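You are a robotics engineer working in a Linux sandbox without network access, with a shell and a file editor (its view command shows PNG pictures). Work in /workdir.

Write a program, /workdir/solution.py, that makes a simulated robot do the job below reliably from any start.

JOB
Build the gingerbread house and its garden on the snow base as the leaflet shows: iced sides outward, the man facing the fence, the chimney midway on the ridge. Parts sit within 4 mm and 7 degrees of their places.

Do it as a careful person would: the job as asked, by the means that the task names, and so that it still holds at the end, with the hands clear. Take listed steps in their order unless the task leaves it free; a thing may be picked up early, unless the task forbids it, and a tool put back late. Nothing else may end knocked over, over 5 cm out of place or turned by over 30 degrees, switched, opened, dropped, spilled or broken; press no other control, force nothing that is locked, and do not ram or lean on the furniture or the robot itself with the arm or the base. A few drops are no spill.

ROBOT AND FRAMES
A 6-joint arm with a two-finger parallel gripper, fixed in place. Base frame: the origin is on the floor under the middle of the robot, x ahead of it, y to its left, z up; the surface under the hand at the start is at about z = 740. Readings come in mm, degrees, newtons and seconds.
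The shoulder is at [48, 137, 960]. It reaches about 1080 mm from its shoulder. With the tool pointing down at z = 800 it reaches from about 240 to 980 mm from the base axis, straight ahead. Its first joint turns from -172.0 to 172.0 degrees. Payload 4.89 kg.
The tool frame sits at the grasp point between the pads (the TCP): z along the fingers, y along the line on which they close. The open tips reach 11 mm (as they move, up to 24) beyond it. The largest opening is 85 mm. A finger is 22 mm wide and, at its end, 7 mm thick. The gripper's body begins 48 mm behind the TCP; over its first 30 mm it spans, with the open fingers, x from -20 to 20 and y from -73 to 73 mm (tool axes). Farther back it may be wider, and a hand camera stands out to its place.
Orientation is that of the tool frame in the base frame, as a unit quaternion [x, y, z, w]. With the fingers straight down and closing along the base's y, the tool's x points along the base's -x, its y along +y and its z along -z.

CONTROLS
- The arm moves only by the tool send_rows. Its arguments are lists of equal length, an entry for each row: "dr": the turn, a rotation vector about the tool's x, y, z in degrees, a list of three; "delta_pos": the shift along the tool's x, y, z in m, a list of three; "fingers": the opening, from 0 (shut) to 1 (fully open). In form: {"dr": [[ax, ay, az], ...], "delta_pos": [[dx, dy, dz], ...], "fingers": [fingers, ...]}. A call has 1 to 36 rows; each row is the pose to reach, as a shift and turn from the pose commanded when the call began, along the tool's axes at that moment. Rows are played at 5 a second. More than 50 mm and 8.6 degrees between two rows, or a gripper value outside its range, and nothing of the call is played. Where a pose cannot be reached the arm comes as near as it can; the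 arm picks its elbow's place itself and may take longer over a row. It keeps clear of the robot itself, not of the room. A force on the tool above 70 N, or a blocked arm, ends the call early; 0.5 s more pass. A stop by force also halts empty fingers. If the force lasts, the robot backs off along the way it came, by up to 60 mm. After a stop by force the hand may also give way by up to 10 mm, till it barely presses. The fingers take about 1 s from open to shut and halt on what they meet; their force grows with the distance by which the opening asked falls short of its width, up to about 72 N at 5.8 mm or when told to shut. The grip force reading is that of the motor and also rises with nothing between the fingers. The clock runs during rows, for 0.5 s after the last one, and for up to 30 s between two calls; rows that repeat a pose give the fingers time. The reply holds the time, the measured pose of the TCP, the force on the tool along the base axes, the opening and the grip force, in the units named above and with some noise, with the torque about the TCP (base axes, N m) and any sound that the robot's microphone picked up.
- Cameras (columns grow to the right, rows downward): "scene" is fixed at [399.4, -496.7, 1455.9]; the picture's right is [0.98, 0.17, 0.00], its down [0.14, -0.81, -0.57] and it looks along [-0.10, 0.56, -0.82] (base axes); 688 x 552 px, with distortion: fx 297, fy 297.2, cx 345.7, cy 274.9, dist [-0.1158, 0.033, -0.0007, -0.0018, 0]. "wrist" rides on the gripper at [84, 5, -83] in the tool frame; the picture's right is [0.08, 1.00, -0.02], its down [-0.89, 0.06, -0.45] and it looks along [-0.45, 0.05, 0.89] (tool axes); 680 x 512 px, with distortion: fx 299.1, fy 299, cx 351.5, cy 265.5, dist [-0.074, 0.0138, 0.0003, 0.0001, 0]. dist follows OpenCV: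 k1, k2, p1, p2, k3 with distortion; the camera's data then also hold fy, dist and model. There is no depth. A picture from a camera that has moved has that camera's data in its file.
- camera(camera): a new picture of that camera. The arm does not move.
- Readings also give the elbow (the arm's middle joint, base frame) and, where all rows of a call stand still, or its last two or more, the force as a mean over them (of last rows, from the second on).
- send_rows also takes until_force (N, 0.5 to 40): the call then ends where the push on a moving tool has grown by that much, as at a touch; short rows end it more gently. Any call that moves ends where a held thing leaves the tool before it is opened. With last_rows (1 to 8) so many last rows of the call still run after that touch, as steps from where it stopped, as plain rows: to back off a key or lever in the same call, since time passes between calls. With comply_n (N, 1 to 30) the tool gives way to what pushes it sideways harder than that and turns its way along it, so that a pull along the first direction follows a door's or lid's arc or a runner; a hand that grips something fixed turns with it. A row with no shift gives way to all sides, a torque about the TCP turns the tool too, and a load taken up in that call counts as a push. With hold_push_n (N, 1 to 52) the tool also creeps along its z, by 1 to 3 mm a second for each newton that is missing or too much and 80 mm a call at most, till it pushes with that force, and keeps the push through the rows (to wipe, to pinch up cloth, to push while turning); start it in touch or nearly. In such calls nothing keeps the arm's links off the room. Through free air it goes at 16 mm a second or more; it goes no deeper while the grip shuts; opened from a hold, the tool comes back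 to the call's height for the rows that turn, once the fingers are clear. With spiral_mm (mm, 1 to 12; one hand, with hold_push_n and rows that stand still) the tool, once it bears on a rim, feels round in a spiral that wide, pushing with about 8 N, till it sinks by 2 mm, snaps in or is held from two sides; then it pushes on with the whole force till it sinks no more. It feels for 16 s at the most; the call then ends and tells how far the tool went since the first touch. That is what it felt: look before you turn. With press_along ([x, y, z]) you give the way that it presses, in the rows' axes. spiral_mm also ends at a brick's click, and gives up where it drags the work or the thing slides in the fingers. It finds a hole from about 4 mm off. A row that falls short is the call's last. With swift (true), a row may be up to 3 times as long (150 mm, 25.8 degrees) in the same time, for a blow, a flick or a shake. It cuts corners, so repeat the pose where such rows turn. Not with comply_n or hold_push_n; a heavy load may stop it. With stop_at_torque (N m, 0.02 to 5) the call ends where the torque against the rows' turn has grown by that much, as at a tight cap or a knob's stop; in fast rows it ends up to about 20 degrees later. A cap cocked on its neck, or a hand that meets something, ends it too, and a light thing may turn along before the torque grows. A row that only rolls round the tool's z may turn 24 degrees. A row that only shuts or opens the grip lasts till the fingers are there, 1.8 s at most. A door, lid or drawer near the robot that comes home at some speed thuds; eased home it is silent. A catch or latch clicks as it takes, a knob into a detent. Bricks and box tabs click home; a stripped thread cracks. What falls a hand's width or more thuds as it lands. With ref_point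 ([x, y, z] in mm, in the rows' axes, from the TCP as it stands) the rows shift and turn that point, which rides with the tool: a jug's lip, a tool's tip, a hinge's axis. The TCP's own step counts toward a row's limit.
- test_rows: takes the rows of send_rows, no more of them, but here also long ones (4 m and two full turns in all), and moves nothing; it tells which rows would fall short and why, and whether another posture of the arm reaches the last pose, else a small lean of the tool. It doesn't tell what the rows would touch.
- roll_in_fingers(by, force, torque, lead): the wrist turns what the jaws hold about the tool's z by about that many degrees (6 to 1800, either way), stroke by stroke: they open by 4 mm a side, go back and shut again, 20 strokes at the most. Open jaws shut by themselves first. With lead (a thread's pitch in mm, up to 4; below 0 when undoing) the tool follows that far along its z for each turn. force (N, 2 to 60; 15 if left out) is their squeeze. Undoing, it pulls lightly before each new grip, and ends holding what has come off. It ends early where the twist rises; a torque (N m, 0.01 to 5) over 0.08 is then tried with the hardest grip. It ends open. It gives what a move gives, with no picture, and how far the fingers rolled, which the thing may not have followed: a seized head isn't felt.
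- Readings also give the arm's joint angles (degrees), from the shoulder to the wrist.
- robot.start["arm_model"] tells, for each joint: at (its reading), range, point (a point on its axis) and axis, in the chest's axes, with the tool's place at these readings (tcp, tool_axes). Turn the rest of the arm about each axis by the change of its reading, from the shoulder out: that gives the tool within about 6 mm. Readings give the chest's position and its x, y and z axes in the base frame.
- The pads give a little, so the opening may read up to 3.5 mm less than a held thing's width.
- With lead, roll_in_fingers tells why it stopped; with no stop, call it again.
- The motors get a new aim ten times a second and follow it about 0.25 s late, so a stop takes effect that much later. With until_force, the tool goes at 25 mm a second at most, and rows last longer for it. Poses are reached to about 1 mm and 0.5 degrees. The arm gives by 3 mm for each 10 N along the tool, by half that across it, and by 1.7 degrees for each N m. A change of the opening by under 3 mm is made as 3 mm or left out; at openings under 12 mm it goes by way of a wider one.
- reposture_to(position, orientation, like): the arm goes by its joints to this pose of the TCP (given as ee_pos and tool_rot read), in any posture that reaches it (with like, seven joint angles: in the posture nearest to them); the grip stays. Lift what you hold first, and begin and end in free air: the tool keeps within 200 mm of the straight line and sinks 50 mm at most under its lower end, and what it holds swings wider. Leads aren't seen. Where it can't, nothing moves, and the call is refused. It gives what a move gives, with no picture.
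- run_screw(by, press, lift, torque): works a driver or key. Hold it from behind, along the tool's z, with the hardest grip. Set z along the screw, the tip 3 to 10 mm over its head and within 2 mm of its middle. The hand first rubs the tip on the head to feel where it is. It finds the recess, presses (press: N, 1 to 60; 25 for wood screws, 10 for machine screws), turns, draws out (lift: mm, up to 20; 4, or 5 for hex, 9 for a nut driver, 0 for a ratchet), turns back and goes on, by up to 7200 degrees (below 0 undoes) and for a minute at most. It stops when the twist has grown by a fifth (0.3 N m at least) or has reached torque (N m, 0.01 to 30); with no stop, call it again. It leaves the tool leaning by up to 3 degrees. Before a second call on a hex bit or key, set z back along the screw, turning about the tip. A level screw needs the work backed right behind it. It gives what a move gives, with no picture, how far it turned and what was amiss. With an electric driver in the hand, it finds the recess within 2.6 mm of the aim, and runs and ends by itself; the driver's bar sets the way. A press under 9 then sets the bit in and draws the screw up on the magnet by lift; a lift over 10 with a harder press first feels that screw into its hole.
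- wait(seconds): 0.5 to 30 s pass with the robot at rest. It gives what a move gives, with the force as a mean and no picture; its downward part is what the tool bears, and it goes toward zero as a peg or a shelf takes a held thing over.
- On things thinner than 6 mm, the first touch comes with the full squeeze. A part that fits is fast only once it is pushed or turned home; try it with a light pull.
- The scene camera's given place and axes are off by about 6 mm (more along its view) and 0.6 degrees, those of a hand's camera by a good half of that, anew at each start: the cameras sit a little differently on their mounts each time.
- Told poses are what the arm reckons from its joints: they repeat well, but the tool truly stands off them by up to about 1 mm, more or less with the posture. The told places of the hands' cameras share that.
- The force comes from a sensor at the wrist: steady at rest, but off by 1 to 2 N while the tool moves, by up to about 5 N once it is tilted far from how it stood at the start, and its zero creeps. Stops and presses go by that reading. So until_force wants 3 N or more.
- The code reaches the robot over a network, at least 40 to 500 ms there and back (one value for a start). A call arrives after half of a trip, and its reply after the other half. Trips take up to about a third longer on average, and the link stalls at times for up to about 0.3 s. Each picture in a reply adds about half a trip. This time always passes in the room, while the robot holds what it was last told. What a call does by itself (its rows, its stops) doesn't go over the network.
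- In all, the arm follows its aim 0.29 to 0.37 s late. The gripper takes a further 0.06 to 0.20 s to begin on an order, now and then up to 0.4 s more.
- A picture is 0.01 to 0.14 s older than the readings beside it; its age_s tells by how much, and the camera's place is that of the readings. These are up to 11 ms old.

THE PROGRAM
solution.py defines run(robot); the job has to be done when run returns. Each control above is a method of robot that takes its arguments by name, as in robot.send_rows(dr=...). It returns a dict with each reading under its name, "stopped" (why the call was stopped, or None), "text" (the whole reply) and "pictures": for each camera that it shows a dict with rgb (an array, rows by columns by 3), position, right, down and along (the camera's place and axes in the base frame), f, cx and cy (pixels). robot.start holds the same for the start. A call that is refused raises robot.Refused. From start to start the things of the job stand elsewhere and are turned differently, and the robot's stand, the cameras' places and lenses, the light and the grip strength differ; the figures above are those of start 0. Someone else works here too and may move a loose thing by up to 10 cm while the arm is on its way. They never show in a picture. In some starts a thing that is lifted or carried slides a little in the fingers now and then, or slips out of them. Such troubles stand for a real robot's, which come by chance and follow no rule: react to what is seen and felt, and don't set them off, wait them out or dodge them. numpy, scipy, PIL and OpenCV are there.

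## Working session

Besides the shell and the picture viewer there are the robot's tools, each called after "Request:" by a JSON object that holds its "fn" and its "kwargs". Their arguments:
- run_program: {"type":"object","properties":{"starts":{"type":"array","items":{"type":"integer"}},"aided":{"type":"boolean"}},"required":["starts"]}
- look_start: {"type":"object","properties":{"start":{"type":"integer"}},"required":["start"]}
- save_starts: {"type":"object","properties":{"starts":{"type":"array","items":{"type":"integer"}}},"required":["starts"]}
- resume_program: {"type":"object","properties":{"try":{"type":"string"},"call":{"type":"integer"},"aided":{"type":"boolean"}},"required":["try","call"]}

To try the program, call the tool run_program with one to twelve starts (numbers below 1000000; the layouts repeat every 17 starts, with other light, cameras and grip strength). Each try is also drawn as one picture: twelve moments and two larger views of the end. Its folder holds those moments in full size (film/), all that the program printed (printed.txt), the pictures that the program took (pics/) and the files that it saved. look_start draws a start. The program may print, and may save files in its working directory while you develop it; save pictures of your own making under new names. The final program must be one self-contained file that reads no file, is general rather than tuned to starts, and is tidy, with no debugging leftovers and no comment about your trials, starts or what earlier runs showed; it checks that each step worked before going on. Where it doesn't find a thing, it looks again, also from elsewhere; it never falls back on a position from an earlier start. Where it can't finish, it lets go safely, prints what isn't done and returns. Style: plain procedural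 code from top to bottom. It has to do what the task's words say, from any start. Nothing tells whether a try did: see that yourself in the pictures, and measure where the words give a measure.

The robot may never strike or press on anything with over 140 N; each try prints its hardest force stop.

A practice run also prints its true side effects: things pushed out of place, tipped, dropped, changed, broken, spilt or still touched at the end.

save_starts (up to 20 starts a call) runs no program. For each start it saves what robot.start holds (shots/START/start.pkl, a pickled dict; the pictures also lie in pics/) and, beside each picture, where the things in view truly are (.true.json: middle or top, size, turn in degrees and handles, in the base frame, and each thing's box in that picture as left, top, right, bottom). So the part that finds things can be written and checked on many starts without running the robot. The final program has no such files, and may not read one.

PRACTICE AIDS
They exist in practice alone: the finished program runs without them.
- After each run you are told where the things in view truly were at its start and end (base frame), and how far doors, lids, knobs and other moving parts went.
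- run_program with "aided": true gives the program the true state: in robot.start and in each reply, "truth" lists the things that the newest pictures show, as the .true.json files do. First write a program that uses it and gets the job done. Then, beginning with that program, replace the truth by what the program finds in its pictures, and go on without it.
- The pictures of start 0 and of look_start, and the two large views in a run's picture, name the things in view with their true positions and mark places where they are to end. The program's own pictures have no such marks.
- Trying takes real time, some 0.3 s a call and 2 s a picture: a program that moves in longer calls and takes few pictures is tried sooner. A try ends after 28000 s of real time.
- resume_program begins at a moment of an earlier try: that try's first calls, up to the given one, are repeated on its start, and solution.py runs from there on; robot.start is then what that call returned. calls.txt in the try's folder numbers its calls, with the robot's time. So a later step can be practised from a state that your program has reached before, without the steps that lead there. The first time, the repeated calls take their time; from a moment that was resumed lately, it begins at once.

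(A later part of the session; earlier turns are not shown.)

```bash
cd /workdir && ls runs | tail -20; wc -l dev/p*.py; grep -E "==|TROUBLE|FOUND|DRAG|REPLY|gripped" runs/058_start299/log.txt | cut -c1-220 | head -120
```

```text
051_start301
051_start304
052_start296
053_start299
054_start296
054_start298
054_start299
054_start300
054_start301
054_start304
055_start291
055_start298
055_start299
055_start304
056_start299
057_start299
058_start291
058_start296
058_start299
058_start301
   216 dev/p1_motion.py
   247 dev/p2_shapes.py
   228 dev/p3_vision.py
    82 dev/p4_finding.py
   289 dev/p5_things.py
   256 dev/p6_travel.py
   118 dev/p7_icing.py
   257 dev/p8_plan.py
   810 dev/p9_job.py
  2553 dev/prog.py
  5056 total
c74 p35 t171 gripped 6.65 6.40 4.70 [-0.3 -0.3 -0.3 -0.1 -0.1 -0.0]
c111 p50 t265 FOUND window gable 0.61 [736.9 249.0 739.7 -88.0 22.1 -22.1] T[-0.2 0.7 -0.6]/0
c115 p52 t273 == window gable 12.51 [33.0 -2.1 42.1] [-22.5 -20.4 139.9] [-56.9 23.2 14.3] 41.80
c135 p54 t309 gripped 41.80 40.40 2.90 [0.1 -0.0 -0.8 0.0 -0.0 -0.1]
c160 p59 t362 == side wall 2.79 [0.0 0.0 35.2] [-0.0 -0.3 -51.9] [0.1 -0.0 -139.0] 6.65
c177 p61 t394 gripped 6.65 6.40 4.30 [0.1 -0.1 -0.8 -0.0 -0.2 -0.0]
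c215 p67 t481 gripped 6.65 6.40 4.20 [-0.4 0.1 -0.4 -0.2 0.1 0.1]
c252 p82 t568 FOUND side wall 0.60 [721.2 255.7 739.7 -78.9 51.5 -51.5] T[-0.2 0.7 -0.6]/0
c256 p84 t576 == PARK side wall wall rack 11.10 66.50 [-1.0 0.0 -0.0] [-23.3 39.6 56.0] [34.4 -31.3 37.3]
c273 p86 t612 gripped 66.50 65.60 1.60 [-0.8 0.6 0.7 0.1 0.0 -0.1]
c292 p88 t648 == side wall 6.35 [-6.1 0.0 47.1] [23.7 39.5 123.9] [33.7 -31.9 38.4] 6.65
c297 p90 t660 TROUBLE the side wall is not where it was
c420 p149 t955 DRAG side wall [24.7 4.0 -158.7] -200.00 0.00
c472 p171 t1116 FOUND side wall 0.38 [624.6 542.6 749.7 -0.7 0.8 -85.3] T[-2.7 -77.2 -0.3]/89
c476 p173 t1130 == side wall 2.28 [0.0 0.0 29.2] [0.7 1.8 -62.6] [0.1 -0.0 -146.7] 6.65
c481 p175 t1139 TROUBLE the side wall is not where it was
c482 p175 t1141 REPLY stopped in row 3: the held thing left the tool; the commanded pose is  {} [-0.3 -0.1 -0.4]
c482 p175 t1141 TROUBLE the arm was stopped on its way
c482 p175 t1141 TROUBLE GIVEN UP side wall
```

```bash
cd /workdir; cat dev/p9_job.py
```

```text
# ---------------------------------------------------------------- finding things again

CLEARLY_SEEN, BARELY_SEEN = 0.25, 0.16


def check_place(group, pictures, radius, yaws=(0,), spread=ON_TABLE, least=CLEARLY_SEEN, pivot=None):
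    """Fit things anew near where they are thought to be. True if they are seen there."""
    score, move = best_fit(group, pictures, radius, yaws, spread, pivot)
    note("check", group[0].kind, score, six(inv(group[0].pose) @ move @ group[0].pose))  # DEV
    if score > least:
        carry([W.base, *W.built.values()] if group[0] is W.base else group, move)
    return score > least


def with_contents(holder):
    """The base alone, or a rack followed by all that stands in it."""
    slots = [slot.pose for slot in group_at(holder.kind, holder.pose)[1:]]
    return [holder] + [thing for thing in surroundings() if thing.pose[2, 2] > 0.99
                       and any(norm(thing.pose[:3, 3] - slot[:3, 3]) < 6 for slot in slots)]


def rack_of(part):
    return next((rack for rack in holders() if any(thing is part for thing in with_contents(rack))), None)


def relocate(holder):
    """Find a rack or the base again, with what stands in it. True if it has been moved."""
    before, pictures = holder.pose, look_at(middle_of(holder), 350, 3)
    if not (check_place(with_contents(holder), pictures, 4, least=0.35)
            or check_place(with_contents(holder), pictures, 120, range(-40, 41, 4), least=BARELY_SEEN)):
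        raise Trouble(f"the {holder.kind} is gone")
    return gap(before, holder.pose)[0] > 4


def lies_flat(part):
    return part.kind in FLAT and abs(part.pose[2, 1]) > 0.99


def is_slanting(kind, pose):
    return kind in FLAT and 0.3 < abs(pose[2, 1]) < 0.9


def settle(part):
    """Where a fit nearly has a part resting on the table or on a holder, make it rest there exactly."""
    middle, leeway = middle_of(part), 6 if lies_flat(part) else 3
    for rest in resting_poses(part.kind):
        spin = part.pose @ inv(rest)
        pose = turn(z=atand(spin[1, 0], spin[0, 0])) @ rest
        pose = shift(*(middle - apply(pose, part.middle))[:2], floor_height(middle[:2])) @ pose
        if gap(pose, part.pose)[1] < leeway and -leeway < (middle - apply(pose, part.middle))[2] < 2.5:
            part.pose = pose


def refit(part, pictures):
    """Fit a part anew near its pose, resting level if that fits about as well. True if it is seen."""
    if part.pose[2, 2] > 0.9995:
        narrow = rack_of(part) or part.kind in FLAT
        return check_place([part], pictures, *((4, [0], ON_TABLE, BARELY_SEEN) if narrow else (12,)))
    score, move = best_fit([part], pictures, 12, spread=ANYHOW)
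    fits = [(0.9 * score, move @ part.pose)]
    spot = apply(fits[0][1], np.multiply(SPOTS[part.kind][2], W.scale))
    W.things = without(W.things, [part])
    for rest in likely_poses(part.kind) if is_round(part.kind) else ():
        score, group = fit_at(part.kind, rest, spot[:2], pictures)
        fits.append((score, group[0].pose))
    W.things.append(part)
    score, pose = max(fits, key=lambda fit: fit[0])
    note("check", part.kind, score, six(inv(part.pose) @ pose), [fit[0] for fit in fits])  # DEV
    if score < (0.2 if is_round(part.kind) else 0.33):
        return False
    part.pose = pose
    settle(part)
    return True


def give_up_on(part):
    """Note that a part is no longer where it was thought to be."""
    W.things = without(W.things, [part])
    W.astray.append(part)


def strange_faces(clouds, part):
    """Frames on flat patches of depth points that have a part's colour and lie on nothing known."""
    def frame_on(patch):
        frame = shift(*patch[:, :3].mean(axis=0))
        across, _, normal = np.linalg.svd(patch[:, :3] - frame[:3, 3], full_matrices=False)[2]
        normal = normal * np.sign(normal @ (patch[:, 3:].mean(axis=0) - frame[:3, 3]))
        frame[:3, :3] = np.c_[across, np.cross(normal, across), normal]
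        return frame

    def on_face(frame, thickness):
        local = apply(inv(frame), rows[:, :3])
        return (abs(local[:, 2]) < thickness) & (norm(local) < part.radius)

    rows = []
    for picture, points, colours in clouds:
        points = apply(camera_of(picture), points[likeness(colours, part.shape[0].colour) > 0.2])
        near = (abs(points[:, 2] - W.table - 94) < 90) & (norm((points - part.searched[-1])[:, :2]) < 250)
        points = points[near & (W.clutter[cells_of(points)] == 0)]
        for thing in W.things:
            points = points[distance_to(thing, points) > 3.5]
        rows.append(np.c_[points, np.tile(camera_of(picture)[:3, 3], (len(points), 1))])
    rows = W.dice.permutation(np.concatenate(rows))[:8000]
    for _ in range(4):
        patches = [rows[norm(rows[:, :3] - seed) < 20] for seed in rows[:200, :3]]
        frames = [frame_on(patch) for patch in patches if len(patch) > 30]
        frame = max(frames, key=lambda frame: on_face(frame, 1.5).sum(), default=None)
        if frame is None or on_face(frame, 1.5).sum() < 20:
            return
        for _ in range(3):
            frame = frame_on(rows[on_face(frame, 2.5)])
        rows = rows[~on_face(frame, 4)]
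        yield frame


def fit_on(face, kind, pictures):
    """The best fit of a biscuit whose upper face lies in a frame's xy plane: its score and its group."""
    slab = W.shapes[kind][0]
    part = new_thing(kind, face @ shift(*-slab.bounds.mean(axis=0)[:2], -slab.bounds[1, 2]) @ slab.unframe)
    facing = sorted(pictures, key=lambda picture: -unit(camera_of(picture)[:3, 3] - face[:3, 3]) @ face[:3, 2])
    score, move = best_fit([part], facing, 0.6 * part.radius, range(0, 360, 5), ANYHOW, face)
    return score, moved([part], move)


def has_room(part):
    """Whether a part could be at its pose without cutting into the table or into known things."""
    core = apply(part.pose, 0.6 * edge_points(part.shape) + 0.4 * part.middle)
    return core[:, 2].min() > W.table - 1 and all((distance_to(thing, core) < 0).mean() < 0.15 for thing in W.things)


def places_astray(part, clouds):
    """Fits of a part that has fallen or been moved, the best first."""
    pictures = [cloud[0] for cloud in clouds]
    for holder in holders():
        check_place(with_contents(holder), pictures, 12, least=0.35)
    fits = candidates(part.kind, pictures)
    for pose, spread in ((W.origin, ON_TABLE), (part.pose, ANYHOW)):
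        score, move = best_fit([new_thing(part.kind, pose)], pictures, 4, spread=spread)
        fits.append((1.1 * score, [new_thing(part.kind, move @ pose)]))
    if part.kind in (*FLAT, "roof"):
        fits += [fit_on(face, part.kind, pictures) for face in strange_faces(clouds, part)]
    for face in strange_faces(clouds, part) if part.kind == "chimney" else ():
        fits.append(max((fit_at(part.kind, rest, face[:2, 3], pictures, ("brown", 20, (0, 0, 20)))
                         for rest in likely_poses(part.kind)), key=lambda fit: fit[0]))
    note("fits", [fit[0] * (1 if has_room(fit[1][0]) else -1) for fit in fits])  # DEV
    return sorted((fit for fit in fits if has_room(fit[1][0])), key=lambda fit: -fit[0])


def plane_of(part):
    """A frame at a part's middle whose xy plane is that of its main slab."""
    return part.pose @ shift(*part.middle) @ part.shape[0].frame


def close_look(part):
    """Pictures of a part from near by, of a flat one also from before and behind."""
    if part.kind in FLAT:
        return view_faces(part.pose, middle_of(part), 220, -0.5) + look_at(middle_of(part))
    return look_at(middle_of(part), 200 + part.radius, 4)


def next_spot(part):
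    """The spot within reach that is nearest to a lost part's last place, and well away from those searched."""
    spots = disc_of_shifts(600, 30) + (*middle_of(part)[:2], W.table + 20)
    costs = norm(spots - middle_of(part)) + 2 * np.maximum(0, abs(norm((spots - SHOULDER)[:, :2]) - 650) - 250)
    for searched in part.searched:
        costs += 3 * np.maximum(0, 270 - norm(spots - searched)) + np.maximum(0, 400 - spots[:, 0])
    return spots[costs.argmin()]


def seek(part):
    """Look for a part that has gone astray, first round its last place and then all over the table."""
    spot = next_spot(part)
    part.searched.append(spot)
    leans = ((0, 0, 0), (-15, -20, 60), (25, -15, 150), (25, 20, -100), (-20, 10, -20))
    clouds = clouds_from([view_of(spot, 320, *lean) for lean in leans], 55)
    radius, yaws = (0.4 * part.radius, range(0, 360, 5)) if part.kind in FLAT else (4, [0])
    note("SEEK", part.kind, six(part.pose), six(W.origin))  # DEV
    best, most = None, CLEARLY_SEEN
    for score, (found,) in places_astray(part, clouds)[:3]:
        if score > max(BARELY_SEEN, most - 0.2) and most < 0.52:
            W.things.append(found)
            score, move = best_fit([found], close_look(found), radius, yaws, ANYHOW, plane_of(found))
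            note("closer", score, six(found.pose))  # DEV
            if score > most:
                best, most = moved([found], move), score
            W.things.pop()
    if best:
        W.things += best
        settle(*best)
        note("FOUND", part.kind, most, six(best[0].pose), truth_gap(best[0]))  # DEV
        return
    W.mirages.append(part)
    if not find_all([part.kind], [cloud[0] for cloud in clouds]):
        raise Trouble(f"the {part.kind} is lost")


# ---------------------------------------------------------------- taking a part

def backed_off(tool, part, opening):
    """The pose behind a grip at which the fingers are clear of the part."""
    for back in range(30, 111, 10):
        pose = tool @ shift(z=-back)
        if clearance(pose, opening, [part]) > 14:
            break
    return pose


def roomiest_opening(tool, width):
    """The opening that keeps the fingers farthest both from the part and from its neighbours."""
    openings = np.minimum(width + np.array([SLACK, 12, 18]), OPEN)
    return max(openings, key=lambda opening: clearance(tool, opening, W.things) + opening / 100)


# For each kind of grip: the number of tries; by how much to close under the part's width at the first
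# try, how much more at each further one and at most; the forces that will do at the tries 1, 3, 7, 14 and 27.
SQUEEZES = {"faces": (36, 0.5, 0.1, 0.9, (3.5, 3.5, 3.2, 2.0, 0.9)),
            "edges": (30, -0.6, 0.18, 4.6, (3.0, 3.0, 2.4, 2.4, 2.4)),
            "lying": (9, 0.0, 0.45, 3.6, (1.8, 1.3, 1.0, 1.0, 1.0)),
            "roof": (20, 0.7, 0.2, 4.6, (2.8, 2.5, 2.2, 2.0, 2.0)),
            "chimney": (20, -1.5, 0.3, 4.6, (2.8, 2.8, 2.4, 2.0, 2.0)),
            "gumdrop": (15, 0.55, 0.15, 2.7, (0.9, 0.9, 0.5, 0.5, 0.5)),
            "pop": (16, 0.8, 0.17, 3.3, (1.1, 0.75, 0.45, 0.45, 0.45)),
            "touch": (12, 0.6, 0.15, 2.4, (0.4, 0.4, 0.4, 0.4, 0.4))}
NARROWEST = 5.32


def close_on(kind, width):
    """Close the fingers, by tries and only as hard as needed. True if they hold the part.

    The jaws miss the opening asked by up to a millimetre, and two too many crush a biscuit.
    On the thinnest parts they miss alike each time, unless they make idle strokes in between.
< truncated lines 265-511 >
... glide(over(place, depth + 4), 2, until_force=3.5):
        return False
    for probe in PROBES:
        spot = place @ shift(*apply(across, (*probe, 0)))
        if ease_past(spot, depth, limit):
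            return touch_down(spot, 3.5) < 5 + 3 * is_round(W.held.kind)
    return False


def let_go():
    """Open the fingers and draw them back from the held part."""
    part, W.held = W.held, None
    part.pose = W.tool @ inv(W.grip)
    set_fingers(roomiest_opening(W.aim, W.held_width))
    glide(backed_off(W.aim, part, W.opening))


def set_in(holder, place):
    """Carry the held part to a place on the base or in a rack, set it in and let go of it."""
    kind, on_holder = W.held.kind, inv(holder.pose) @ place
    depth = engagement(kind, holder)
    lower = {"chimney": set_on, "upper tree": slide_on}.get(kind, slot_in if kind in FLAT else ease_in)
    for _ in range(3):
        asides = [over(holder.pose @ on_holder @ shift(x, y), depth + HOVER + 6)
                  for x, y in ((0, 0), (4, 0), (-4, 0), (0, 4), (0, -4))]
        travel(max(asides, key=lambda pose: min(4, room_at(pose))))
        hover, picture = W.aim, take_picture()
        check_grip(picture, holder.pose @ on_holder)
        if not check_place(with_contents(holder), [picture], 4, spread=(2, 2, 0.2, 0, 0, 0.5)):
            if relocate(holder):
                continue
            travel(hover)
        place = holder.pose @ on_holder
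        glide(over(place, depth + HOVER))
        if lower(place, depth):
            return let_go()
        glide(over(place, depth + HOVER))
    raise Trouble(f"the {kind} did not go into its place")


def set_down(holder, pose):
    """Leave the held part in a rack or, with no holder, on the table."""
    if holder:
        return set_in(holder, pose)
    part = W.held
    travel(over(pose, HOVER))
    check_grip(take_picture(), pose)
    glide(over(pose, HOVER))
    touch_down(pose, 3.5)
    W.grip = inv(pose) @ W.tool
    let_go()
    if is_slanting(part.kind, pose):
        give_up_on(part)


def fit_in_place(part, on_base, pictures):
    """Fit a part in its place, and also raised or askew. Returns the best fit's score and whether that is home."""
    place = min(twins(part.kind, W.base.pose @ on_base), key=lambda twin: gap(twin, part.pose)[1])
    believed, part.pose = part.pose, place
    plane = plane_of(part)
    score, move = best_fit([part], pictures, 2, spread=(1.5, 1.5, 1.5, 4, 4, 4))
    fits = [(1.2 * score, move), best_fit([part], pictures, 16, range(-30, 31, 5), ANYHOW, plane)]
    if part.kind in FLAT:
        fits.append(best_fit([part], pictures, 16, range(-15, 16, 5), ANYHOW, plane @ turn(y=90)))
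    score, move = max(fits, key=lambda fit: fit[0])
    distance, angle = gap(move @ plane, plane)
    note("placed", part.kind, score, distance, angle, truth_gap(part), np.round([fit[0] for fit in fits], 2).tolist())  # DEV
    home = distance < {"pop": 8, "chimney": 3.5}.get(part.kind, 4.2) and (angle < 5.5 or is_round(part.kind))
    part.pose = believed if score < CLEARLY_SEEN else place if home else move @ place
    return score, home


def cage_for(pop, lean):
    """A tool pose that has the fingers round a leaning pop's ball, and what is left of the lean once they close.

    They close along the lean if there is room for that, or else along a side of the square hole.
    """
    choices, cages = [], []
    for extra, way in ((0, unit(lean)), (9, W.base.pose[:2, 0]), (9, W.base.pose[:2, 1])):
        left = 1.1 * (lean - way * (lean @ way))
        foot = shift(*left - 0.1 * lean) @ shift(*pop.pose[:3, 3])
        choices.append(([(extra, foot @ turn(z=atand(way[1], way[0]) + side)) for side in (-90, 90)], left))
    for (poses, left), (firmness, grip, width) in product(choices, grips_for(pop.kind, W.scale)[:150]):
        limit = min((cage[0] for cage in cages), default=np.inf) - firmness
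        stance, cost = best_stance(pop.kind, poses, grip, width + 12, without(W.things, [pop]), limit)
        cages += [] if stance is None else [(firmness + cost, stance @ grip, left)]
    return cages[-1][1:] if cages else (None, lean)


def set_upright(pop, pictures):
    """Tip a pop that leans in its hole back onto its flat foot; pushed slowly, it would roll off sideways."""
    ball, width = new_thing(pop.kind, pop.pose, pop.shape[:1]), 22 * W.scale
    for _ in range(5):
        score, move = best_fit([ball], pictures, 8, spread=(3, 3, 1, 0, 0, 0), besides=[pop])
        note("lean", score, move[:2, 3], truth_gap(pop))  # DEV
        if score < CLEARLY_SEEN or norm(move[:2, 3]) < 2.4:
            return
        cage, left = cage_for(pop, move[:2, 3])
        if cage is None:
            return
        note("UPRIGHT", arm_coords(cage)[3:], left)  # DEV
        travel(cage @ shift(z=-45))
        set_fingers(width + 20)
        if glide(cage, until_force=4):
            if norm(left) < 1:
                set_fingers(width + 0.7)
            elif close_on("touch", width):
                glide(shift(*-left) @ cage, 1)
            set_fingers(width + 4)
            set_fingers(width + 20)
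        glide(W.aim @ shift(z=-45))
        pictures = [take_picture()] + pictures_from([second_view(W.aim, pop)], W.opening)


def inspect(steps, pictures):
    """Check the parts of these steps in their places, with a closer look in doubt. A step amiss counts as undone."""
    check_place([W.base], pictures, 4, spread=(2, 2, 0.2, 0, 0, 0.5))
    for step in steps:
        part, on_base = W.built[step], W.steps[step][1]
        score, home = fit_in_place(part, on_base, pictures)
        if score < 0.36 or not home:
            closer = close_look(part)
            check_place([W.base], closer, 12)
            score, home = fit_in_place(part, on_base, closer)
        if score < CLEARLY_SEEN or not home:
            note("TROUBLE not seen home")  # DEV
            del W.built[step]
            if score < 0.45 or is_round(part.kind):
                give_up_on(part)
        elif part.kind == "pop":
            set_upright(part, pictures)


# ---------------------------------------------------------------- the job

def leads_on(part, pose, goal):
    """Whether a part that was left at a pose could be taken from there to its goal."""
    now, part.pose = part.pose, pose
    plan = plan_move([part], [goal])
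    part.pose = now
    return plan is not None


def park(part, goal):
    """Move a part to where it can be gripped better, at best for its goal. False if it can't be gripped."""
    for choosy, (holder, places) in product((True, False), list(parking_places(part))):
        pointless = rack_of(part) if holder else choosy and is_slanting(part.kind, places[0])
        plan = None if pointless else plan_move([part], places)
        while plan and choosy and not leads_on(part, plan.end, goal):
            tried = min(places, key=lambda place: min(sum(gap(twin, plan.end)) for twin in twins(part.kind, place)))
            places = without(places, [tried])
            plan = places and plan_move([part], places)
        if plan:
            note("== PARK", part.kind, holder and holder.kind, plan.cost, plan.width, plan.end[2, :3], arm_coords(plan.start @ plan.grip)[3:], arm_coords(plan.end @ plan.grip)[3:])  # DEV
            pick(plan)
            set_down(holder, plan.end)
            return True
    return False


def drag(part):
    """Slide a part that can't be gripped into the open, with the fingertips pressed on it. False if it is stuck."""
    plan = None if rack_of(part) else plan_drag(part)
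    if plan:
        tool, move = plan
        note("DRAG", part.kind, arm_coords(tool)[3:], *move[:2, 3])  # DEV
        set_fingers(0)
        travel(tool @ shift(z=-50))
        glide(tool @ shift(z=8), 3, until_force=3.5)
        follow(line(W.aim, move @ W.aim, 6), hold_push_n=4, press_along=(-W.aim[2, :3]).tolist())
        glide(W.aim @ shift(z=-50))
        carry([part], move)
        give_up_on(part)
    return plan is not None


def clear_the_way():
    """Move aside a loose part that the steps before its own would box in. True if there is none."""
    for index, (kind, on_base) in enumerate(W.steps):
        earlier = [new_thing(other, W.base.pose @ place) for other, place in W.steps[:index]]
        for part in W.things:
            if part.kind == kind and distance_to(W.base, [middle_of(part)])[0] < 90 and not rack_of(part):
                things, choices = without(W.things, [part]) + earlier, stances(kind, [part.pose])
                if all(best_stance(kind, choices, grip, width, things, 10 - firmness)[0] is None
                       for firmness, grip, width in grips_for(kind, W.scale)) and park(part, W.base.pose @ on_base):
                    return False
    return True


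def spare_parts(kind):
    """The parts of a kind that are still to be built in, with their icing looked at if in doubt."""
    spares = [thing for thing in without(W.things, W.built.values()) if thing.kind == kind]
    for part in spares:
        if part.doubtful:
            pictures = view_faces(part.pose, middle_of(part), 200)
            check_place([part], pictures, 4, spread=ON_TABLE if rack_of(part) else ANYHOW)
            face_the_icing(part, pictures)
            if kind == "side wall":
                face_upward(part, pictures)
            settle(part)
    return spares


def do_step(step):
    """Bring a part to its place, or to where it can be gripped or seen better. True once it is in."""
    kind, on_base = W.steps[step]
    spares = spare_parts(kind)
    if not spares and not find_all([kind], []):
        raise Trouble(f"no {kind} is to be seen")
    wanted = new_thing(kind, W.base.pose @ on_base)
    spares = [part for part in spares if norm(middle_of(part) - middle_of(wanted)) < 2 * part.radius] or spares
    for part in spares:
        if norm(middle_of(part) - middle_of(wanted)) < 3 and not part.doubtful and any(
                gap(twin, wanted.pose)[1] < 4 + 6 * is_round(kind) for twin in twins(kind, part.pose)):
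            W.built[step] = part
            return True
    known = [part for part in spares if not part.doubtful or abs(part.pose[2, 1]) < 0.15]
    goal = wanted.pose @ shift(z=last_slide(kind))
    plan = known and plan_move(known, [goal])
    if not plan:
        if spares and not any(park(part, goal) for part in spares) and not any(map(drag, spares)):
            give_up_on(spares[0])
            raise Trouble(f"there is no way to grip the {kind}")
        return False
    note("==", kind, plan.cost, apply(plan.grip, [0, 0, 24.5]) / W.scale, arm_coords(plan.start @ plan.grip)[3:], arm_coords(plan.end @ plan.grip)[3:], plan.width)  # DEV
    as_held = inv(W.base.pose) @ plan.end @ shift(z=-last_slide(kind))
    pick(plan)
    set_in(W.base, W.base.pose @ as_held)
    W.built[step] = plan.part
    pictures = [take_picture()]
    if kind in FLAT:
        pictures += view_faces(plan.part.pose, middle_of(plan.part), 220, 0.3)
    else:
        pictures += pictures_from([second_view(W.aim, plan.part)], W.opening)
    inspect([step], pictures)
    return step in W.built


def free_the_hand():
    """After a trouble, put down what is still held, or note that it has slipped out."""
    part = W.held
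    if part and still_held():
        for holder, places in parking_places(part):
            pose, _ = best_stance(part.kind, stances(part.kind, places), W.grip, W.held_width, surroundings())
            if pose is not None:
                return set_down(holder, pose)
        raise Trouble(f"there is no place to leave the {part.kind}")
    if part:
        part.pose, W.held = W.tool @ inv(W.grip), None
        give_up_on(part)


def persist(work, *details):
    """Work at something till it is done, through troubles. False if it does not come off."""
    for _ in range(10):
        try:
            free_the_hand()
            while W.astray:
                seek(W.astray[0])
                del W.astray[0]
            if work(*details):
                return True
        except (Trouble, ValueError, W.robot.Refused) as trouble:
            print(f"Trying again, as {trouble}.")
            note("TROUBLE", trouble)  # DEV
    return False


def survey():
    """Find the base, the racks and the loose parts, and see which way round the icing lies."""
    find_all(["wall rack", "figure rack", "roof", "roof", "chimney", "pop", "pop",
              "red gumdrop", "yellow gumdrop", "purple gumdrop"], find_base())
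    W.spots = [thing.pose[:2, 3] for thing in W.things if thing.kind != "leaflet"]
    W.origin, W.steps = W.base.pose, leaflet_steps()
    note("found", W.scale, six(W.base.pose), six(W.mount_error), len(W.spots))  # DEV
    for rack in without(holders(), [W.base]):
        study_rack(rack)
    return len(holders()) == 3


def final_look():
    """Check once more the parts that stand free, and the roof too if the chimney is no longer on it."""
    steps = [step for step, part in W.built.items() if part.kind in ("chimney", "upper tree", "man", "fence")
             or is_round(part.kind)]
    pictures = look_at(apply(W.base.pose, (0, 0, 40)), 300, 4)
    inspect(steps, pictures)
    if all(part.kind != "chimney" for part in W.built.values()):
        inspect([step for step, part in W.built.items() if part.kind == "roof"], pictures)
    return True


def build():
    """Take the leaflet's steps in their order, and mend what the look at the end finds amiss."""
    for _ in range(3):
        for step in range(len(W.steps)):
            if step not in W.built and not persist(do_step, step):
                return
        if persist(final_look) and len(W.built) == len(W.steps):
            return


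def withdraw():
    """Let go of what is still held, on whatever lies below it, and lift the hand clear."""
    try:
        free_the_hand()
    except Trouble:
        if W.held:
            glide(shift(z=W.table - W.aim[2, 3]) @ W.aim, 4, until_force=4)
            let_go()
    pictures_from([(*arm_coords(W.aim)[:2], W.table + 330, 0, 0, 0)])


def run(robot):
    """Survey the table, build the house and its garden, and tell what is not done."""
    W.robot, W.opening, W.held, W.astray, W.mirages, W.built = robot, OPEN, None, [], [], {}
    W.table, W.scale, W.mount_error, W.white = 740.0, 1.0, np.eye(4), np.array([215.0, 208.0, 195.0])
    W.things, W.track, W.clutter, W.steps = [], [], np.zeros(GRID.shape[:2]), leaflet_steps()
    W.dice = np.random.default_rng(0)
    take_reading(robot.start)
    track_aim(W.tool)
    W.mount = inv(W.tool) @ take_picture().told
    if persist(survey):
        persist(clear_the_way)
        build()
    try:
        withdraw()
    except (Trouble, robot.Refused) as trouble:
        print(f"The hand is not clear, as {trouble}.")
    undone = [kind for step, (kind, _) in enumerate(W.steps) if step not in W.built]
    print("Not in place: " + ", ".join(undone) if undone else "The house and its garden are built.")
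    note("end")  # DEV
```

```bash
cd /workdir && grep -nE "^c(27[0-9]|28[0-9]|29[0-9]|30[0-9]|41[0-9]|42[0-9]|47[0-9]|48[0-9]) " runs/058_start299/log.txt | cut -c1-200 | head -90; ls runs/058_start299 | head; diff -r tmp/bak9 dev 2>/dev/null | grep -v "^Only" | head -150
```

```text
111:c271 p86 t609 closing 0.90 66.40 0.40
112:c273 p86 t612 closing 1.35 65.60 1.60
113:c273 p86 t612 gripped 66.50 65.60 1.60 [-0.8 0.6 0.7 0.1 0.0 -0.1]
114:c277 p87 t620 in hand 65.60 1.30 T[1.7 1.1 0.1]/-0
115:c277 p87 t620 regrip 0.82 [-0.1 0.2 0.3 -1.4 -1.4 -0.6] T[1.7 0.9 0.6]/-1
116:c277 p87 t620 check wall rack 0.48 [-0.4 1.6 0.2 -0.0 0.0 0.1]
117:c280 p87 t630 left [2.5 -0.1 -0.1 -0.1 -0.2 0.3] [0.5 -0.2 -0.8]
118:c280 p87 t630 SLID -2.17
119:c282 p88 t631 in hand 65.60 1.10 T[-1.4 -0.0 0.1]/0
120:c282 p88 t631 regrip 0.81 [0.2 0.2 1.1 -0.7 1.0 -0.2] T[-2.5 -0.8 0.3]/-0
121:c282 p88 t631 way (4.09 3.73 3.02 4.05 3.77 3.02) -1
122:c286 p88 t638 dipped [-1.8 -0.2 0.7]
123:c287 p88 t640 at end [-0.5 0.6 0.7]
124:c288 p88 t642 levelled [-2.0 0.3 -0.6]
125:c290 p88 t645 left [2.6 -0.4 0.0 -0.0 -0.1 0.3] [0.2 -0.2 -1.2]
126:c292 p88 t648 == side wall 6.35 [-6.1 0.0 47.1] [23.7 39.5 123.9] [33.7 -31.9 38.4] 6.65
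127:c297 p90 t660 check side wall 0.17 [3.1 -2.8 10.7 -0.5 -0.2 0.9] (0.17)
128:c297 p90 t660 TROUBLE the side wall is not where it was
141:c416 p147 t946 closer (0.39 0.39 0.16 0.16 0.00 0.00)
142:c420 p149 t955 check side wall 0.38 [-1.2 3.7 -1.5 0.3 -0.1 -0.2]
143:c420 p149 t955 icing side wall 1.00
144:c420 p149 t955 upward 0.00 0.00
145:c420 p149 t955 DRAG side wall [24.7 4.0 -158.7] -200.00 0.00
153:c472 p171 t1116 closer 0.36 [895.4 965.6 739.8 -70.7 -67.0 67.0]
154:c472 p171 t1116 FOUND side wall 0.38 [624.6 542.6 749.7 -0.7 0.8 -85.3] T[-2.7 -77.2 -0.3]/89
155:c476 p173 t1130 check side wall 0.34 [2.3 -0.1 -0.4 0.7 1.8 1.1]
156:c476 p173 t1130 icing side wall 0.00
157:c476 p173 t1130 upward 0.17 1.00
158:c476 p173 t1130 == side wall 2.28 [0.0 0.0 29.2] [0.7 1.8 -62.6] [0.1 -0.0 -146.7] 6.65
159:c481 p175 t1139 check side wall 0.31 [-12.9 -0.1 -1.3 -1.4 1.6 0.5] (0.31)
160:c481 p175 t1139 TROUBLE the side wall is not where it was
161:c482 p175 t1141 REPLY stopped in row 3: the held thing left the tool; the commanded pose is  {} [-0.3 -0.1 -0.4]
162:c482 p175 t1141 TROUBLE the arm was stopped on its way
163:c482 p175 t1141 TROUBLE GIVEN UP side wall
164:c485 p176 t1147 end
calls.txt
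film
film.png
log.txt
pics
printed.txt
solution.py
state.pkl
diff -r tmp/bak9/p1_motion.py dev/p1_motion.py
10c10
< from itertools import product
---
> from itertools import product, takewhile
124a125,143
> def arm_points(tool):
>     """Points along the forearm and the wrist's links, and the room that each needs."""
>     coords = arm_coords(tool)
>     end = forearm_end(coords)
>     bend = np.clip((norm(end) ** 2 + UPPER_ARM ** 2 - FOREARM ** 2) / (2 * norm(end) * UPPER_ARM), -1, 1)
>     rise = atand(end[1], end[0]) + np.degrees(np.arccos(bend))
>     corners = apply(shift(*SHOULDER) @ turn(z=coords[0]), [
>         (UPPER_ARM * cosd(rise), 0, UPPER_ARM * sind(rise)), (end[0], 0, end[1]), (end[0], WRIST_SIDE, end[1])])
>     corners = np.r_[corners, apply(tool, [(0, 0, -HAND_LENGTH), (0, 0, -200)])]
>     points = np.linspace(corners[:-1], corners[1:], 9).reshape(-1, 3)
>     return points, np.where(norm(points - corners[1]) < 1, 88.0, 68.0)
> 
> 
> def arm_room(tool):
>     """How far the arm's links could still sink toward the table."""
>     points, room = arm_points(tool)
>     return (points[:, 2] - room).min() - W.table
> 
> 
180,182c199,203
<     """Play poses as rows. False if a force or the arm's limits ended the move early."""
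<     for first in range(0, len(poses), 36):
<         some = poses[first:first + 36]
---
>     """Play poses as rows, as far as they keep the arm off the table. False if the move ended early."""
>     least = min(-3, arm_room(W.aim) - 0.1)
>     safe = list(takewhile(lambda pose: arm_room(pose) > least, poses))
>     for first in range(0, len(safe), 36):
>         some = safe[first:first + 36]
195c216
<     return True
---
>     return len(safe) == len(poses)
diff -r tmp/bak9/p2_shapes.py dev/p2_shapes.py
223c223
<     man = mirrored((16, 0), (15, 12), (10.5, 26), (9.7, 40.3),
---
>     man = mirrored((16, 0), (16, 12), (14.5, 12), (10, 33), (10, 40.3),
diff -r tmp/bak9/p6_travel.py dev/p6_travel.py
9,21d8
< def arm_points(tool):
<     """Points along the forearm and the wrist's links, and the room that each needs."""
<     coords = arm_coords(tool)
<     end = forearm_end(coords)
<     bend = np.clip((norm(end) ** 2 + UPPER_ARM ** 2 - FOREARM ** 2) / (2 * norm(end) * UPPER_ARM), -1, 1)
<     rise = atand(end[1], end[0]) + np.degrees(np.arccos(bend))
<     corners = apply(shift(*SHOULDER) @ turn(z=coords[0]), [
<         (UPPER_ARM * cosd(rise), 0, UPPER_ARM * sind(rise)), (end[0], 0, end[1]), (end[0], WRIST_SIDE, end[1])])
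<     corners = np.r_[corners, apply(tool, [(0, 0, -HAND_LENGTH), (0, 0, -200)])]
<     points = np.linspace(corners[:-1], corners[1:], 9).reshape(-1, 3)
<     return points, np.where(norm(points - corners[1]) < 1, 88.0, 68.0)
< 
< 
diff -r tmp/bak9/p8_plan.py dev/p8_plan.py
9,11c9,10
< PEGS = [(on_slope(52.5, 8)[0] * side, on_slope(52.5, 8)[1], SLOPE * side, 13.4) for side in (-1, 1)]
< PINCHES = {"window gable": [(-33, 55, 0, 44), (33, 55, 0, 44), *PEGS],
<            "door gable": [(-33.75, 32, 0, 42.5), (33.75, 32, 0, 42.5), *PEGS],
---
> PINCHES = {"window gable": [(-33, 55, 0, 44), (33, 55, 0, 44)],
>            "door gable": [(-33.75, 39, 0, 42.5), (33.75, 39, 0, 42.5)],
13,14c12,13
<            "fence": [(0, 29, 0, 64)],
<            "man": [(0, 45.5, 0, 48.4), (0, 64, 0, 20)],
---
>            "fence": [(0, 31.5, 0, 64)],
>            "man": [(0, 33.5, 0, 21), (0, 64, 0, 20)],
24c23
<         corner = shift(part.shape[0].bounds[0, 2] + 1.5) @ turn(y=lean)
---
>         corner = shift(part.shape[0].bounds[0, 2] + 1.5, 0, -3.5 * cosd(lean)) @ turn(y=lean)
diff -r tmp/bak9/p9_job.py dev/p9_job.py
36a37,44
> def lies_flat(part):
>     return part.kind in FLAT and abs(part.pose[2, 1]) > 0.99
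> 
> 
> def is_slanting(kind, pose):
>     return kind in FLAT and 0.3 < abs(pose[2, 1]) < 0.9
> 
> 
39c47
<     middle = middle_of(part)
---
>     middle, leeway = middle_of(part), 6 if lies_flat(part) else 3
44c52
<         if gap(pose, part.pose)[1] < 3 and norm(apply(pose, part.middle) - middle) < 2.5:
---
>         if gap(pose, part.pose)[1] < leeway and -leeway < (middle - apply(pose, part.middle))[2] < 2.5:
211a220
>             "lying": (9, 0.0, 0.45, 3.6, (1.8, 1.3, 1.0, 1.0, 1.0)),
242,243c251,252
< def reach_for(part, grasp, width):
<     """Bring the open fingers round a part. True if they got there.
---
> def take_hold(part, grasp, width):
>     """Bring the open fingers round a part and close them. True if they hold it.
247,248c256,257
<     if not (part.kind in FLAT and width > 10 and abs(part.pose[2, 1]) > 0.99):
<         return glide(grasp, until_force=6)
---
>     if width < 10 or not lies_flat(part):
>         return glide(grasp, until_force=6) and close_on(part.kind, width)
255c264
<     return glide(shift(z=1 + sinking) @ W.aim)
---
>     return glide(shift(z=0.7 + sinking) @ W.aim) and close_on("lying", width)
282c291
<     if glide(ready @ shift(z=8)) and reach_for(part, grasp, plan.width) and close_on(part.kind, plan.width):
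---
>     if glide(ready @ shift(z=8)) and take_hold(part, grasp, plan.width):
305,306c314,318
< def check_grip(picture):
<     """Correct the grip by the look of the held part; a biscuit that is seen edge on tells too little."""
---
> def check_grip(picture, place):
>     """Correct the grip by the look of the held part, and make sure that it still suits the place.
> 
>     A biscuit that is seen edge on tells too little.
>     """
325a338,340
>     if gap(W.aim, over(place, 0))[1] > 6 and np.isinf(
>             pose_cost(over(place, 4), W.held_width, way_out(W.held.kind, place), surroundings())):
>         raise Trouble(f"the {W.held.kind} has turned too far in the fingers")
380c395
<         check_grip(take_picture())
---
>         check_grip(take_picture(), place)
492c507
<         check_grip(picture)
---
>         check_grip(picture, holder.pose @ on_holder)
511c526
<     check_grip(take_picture())
---
>     check_grip(take_picture(), pose)
516c531
<     if part.kind in FLAT and 0.3 < abs(pose[2, 1]) < 0.9:
---
>     if is_slanting(part.kind, pose):
611c626,627
<         plan = None if holder and rack_of(part) else plan_move([part], places)
---
>         pointless = rack_of(part) if holder else choosy and is_slanting(part.kind, places[0])
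```

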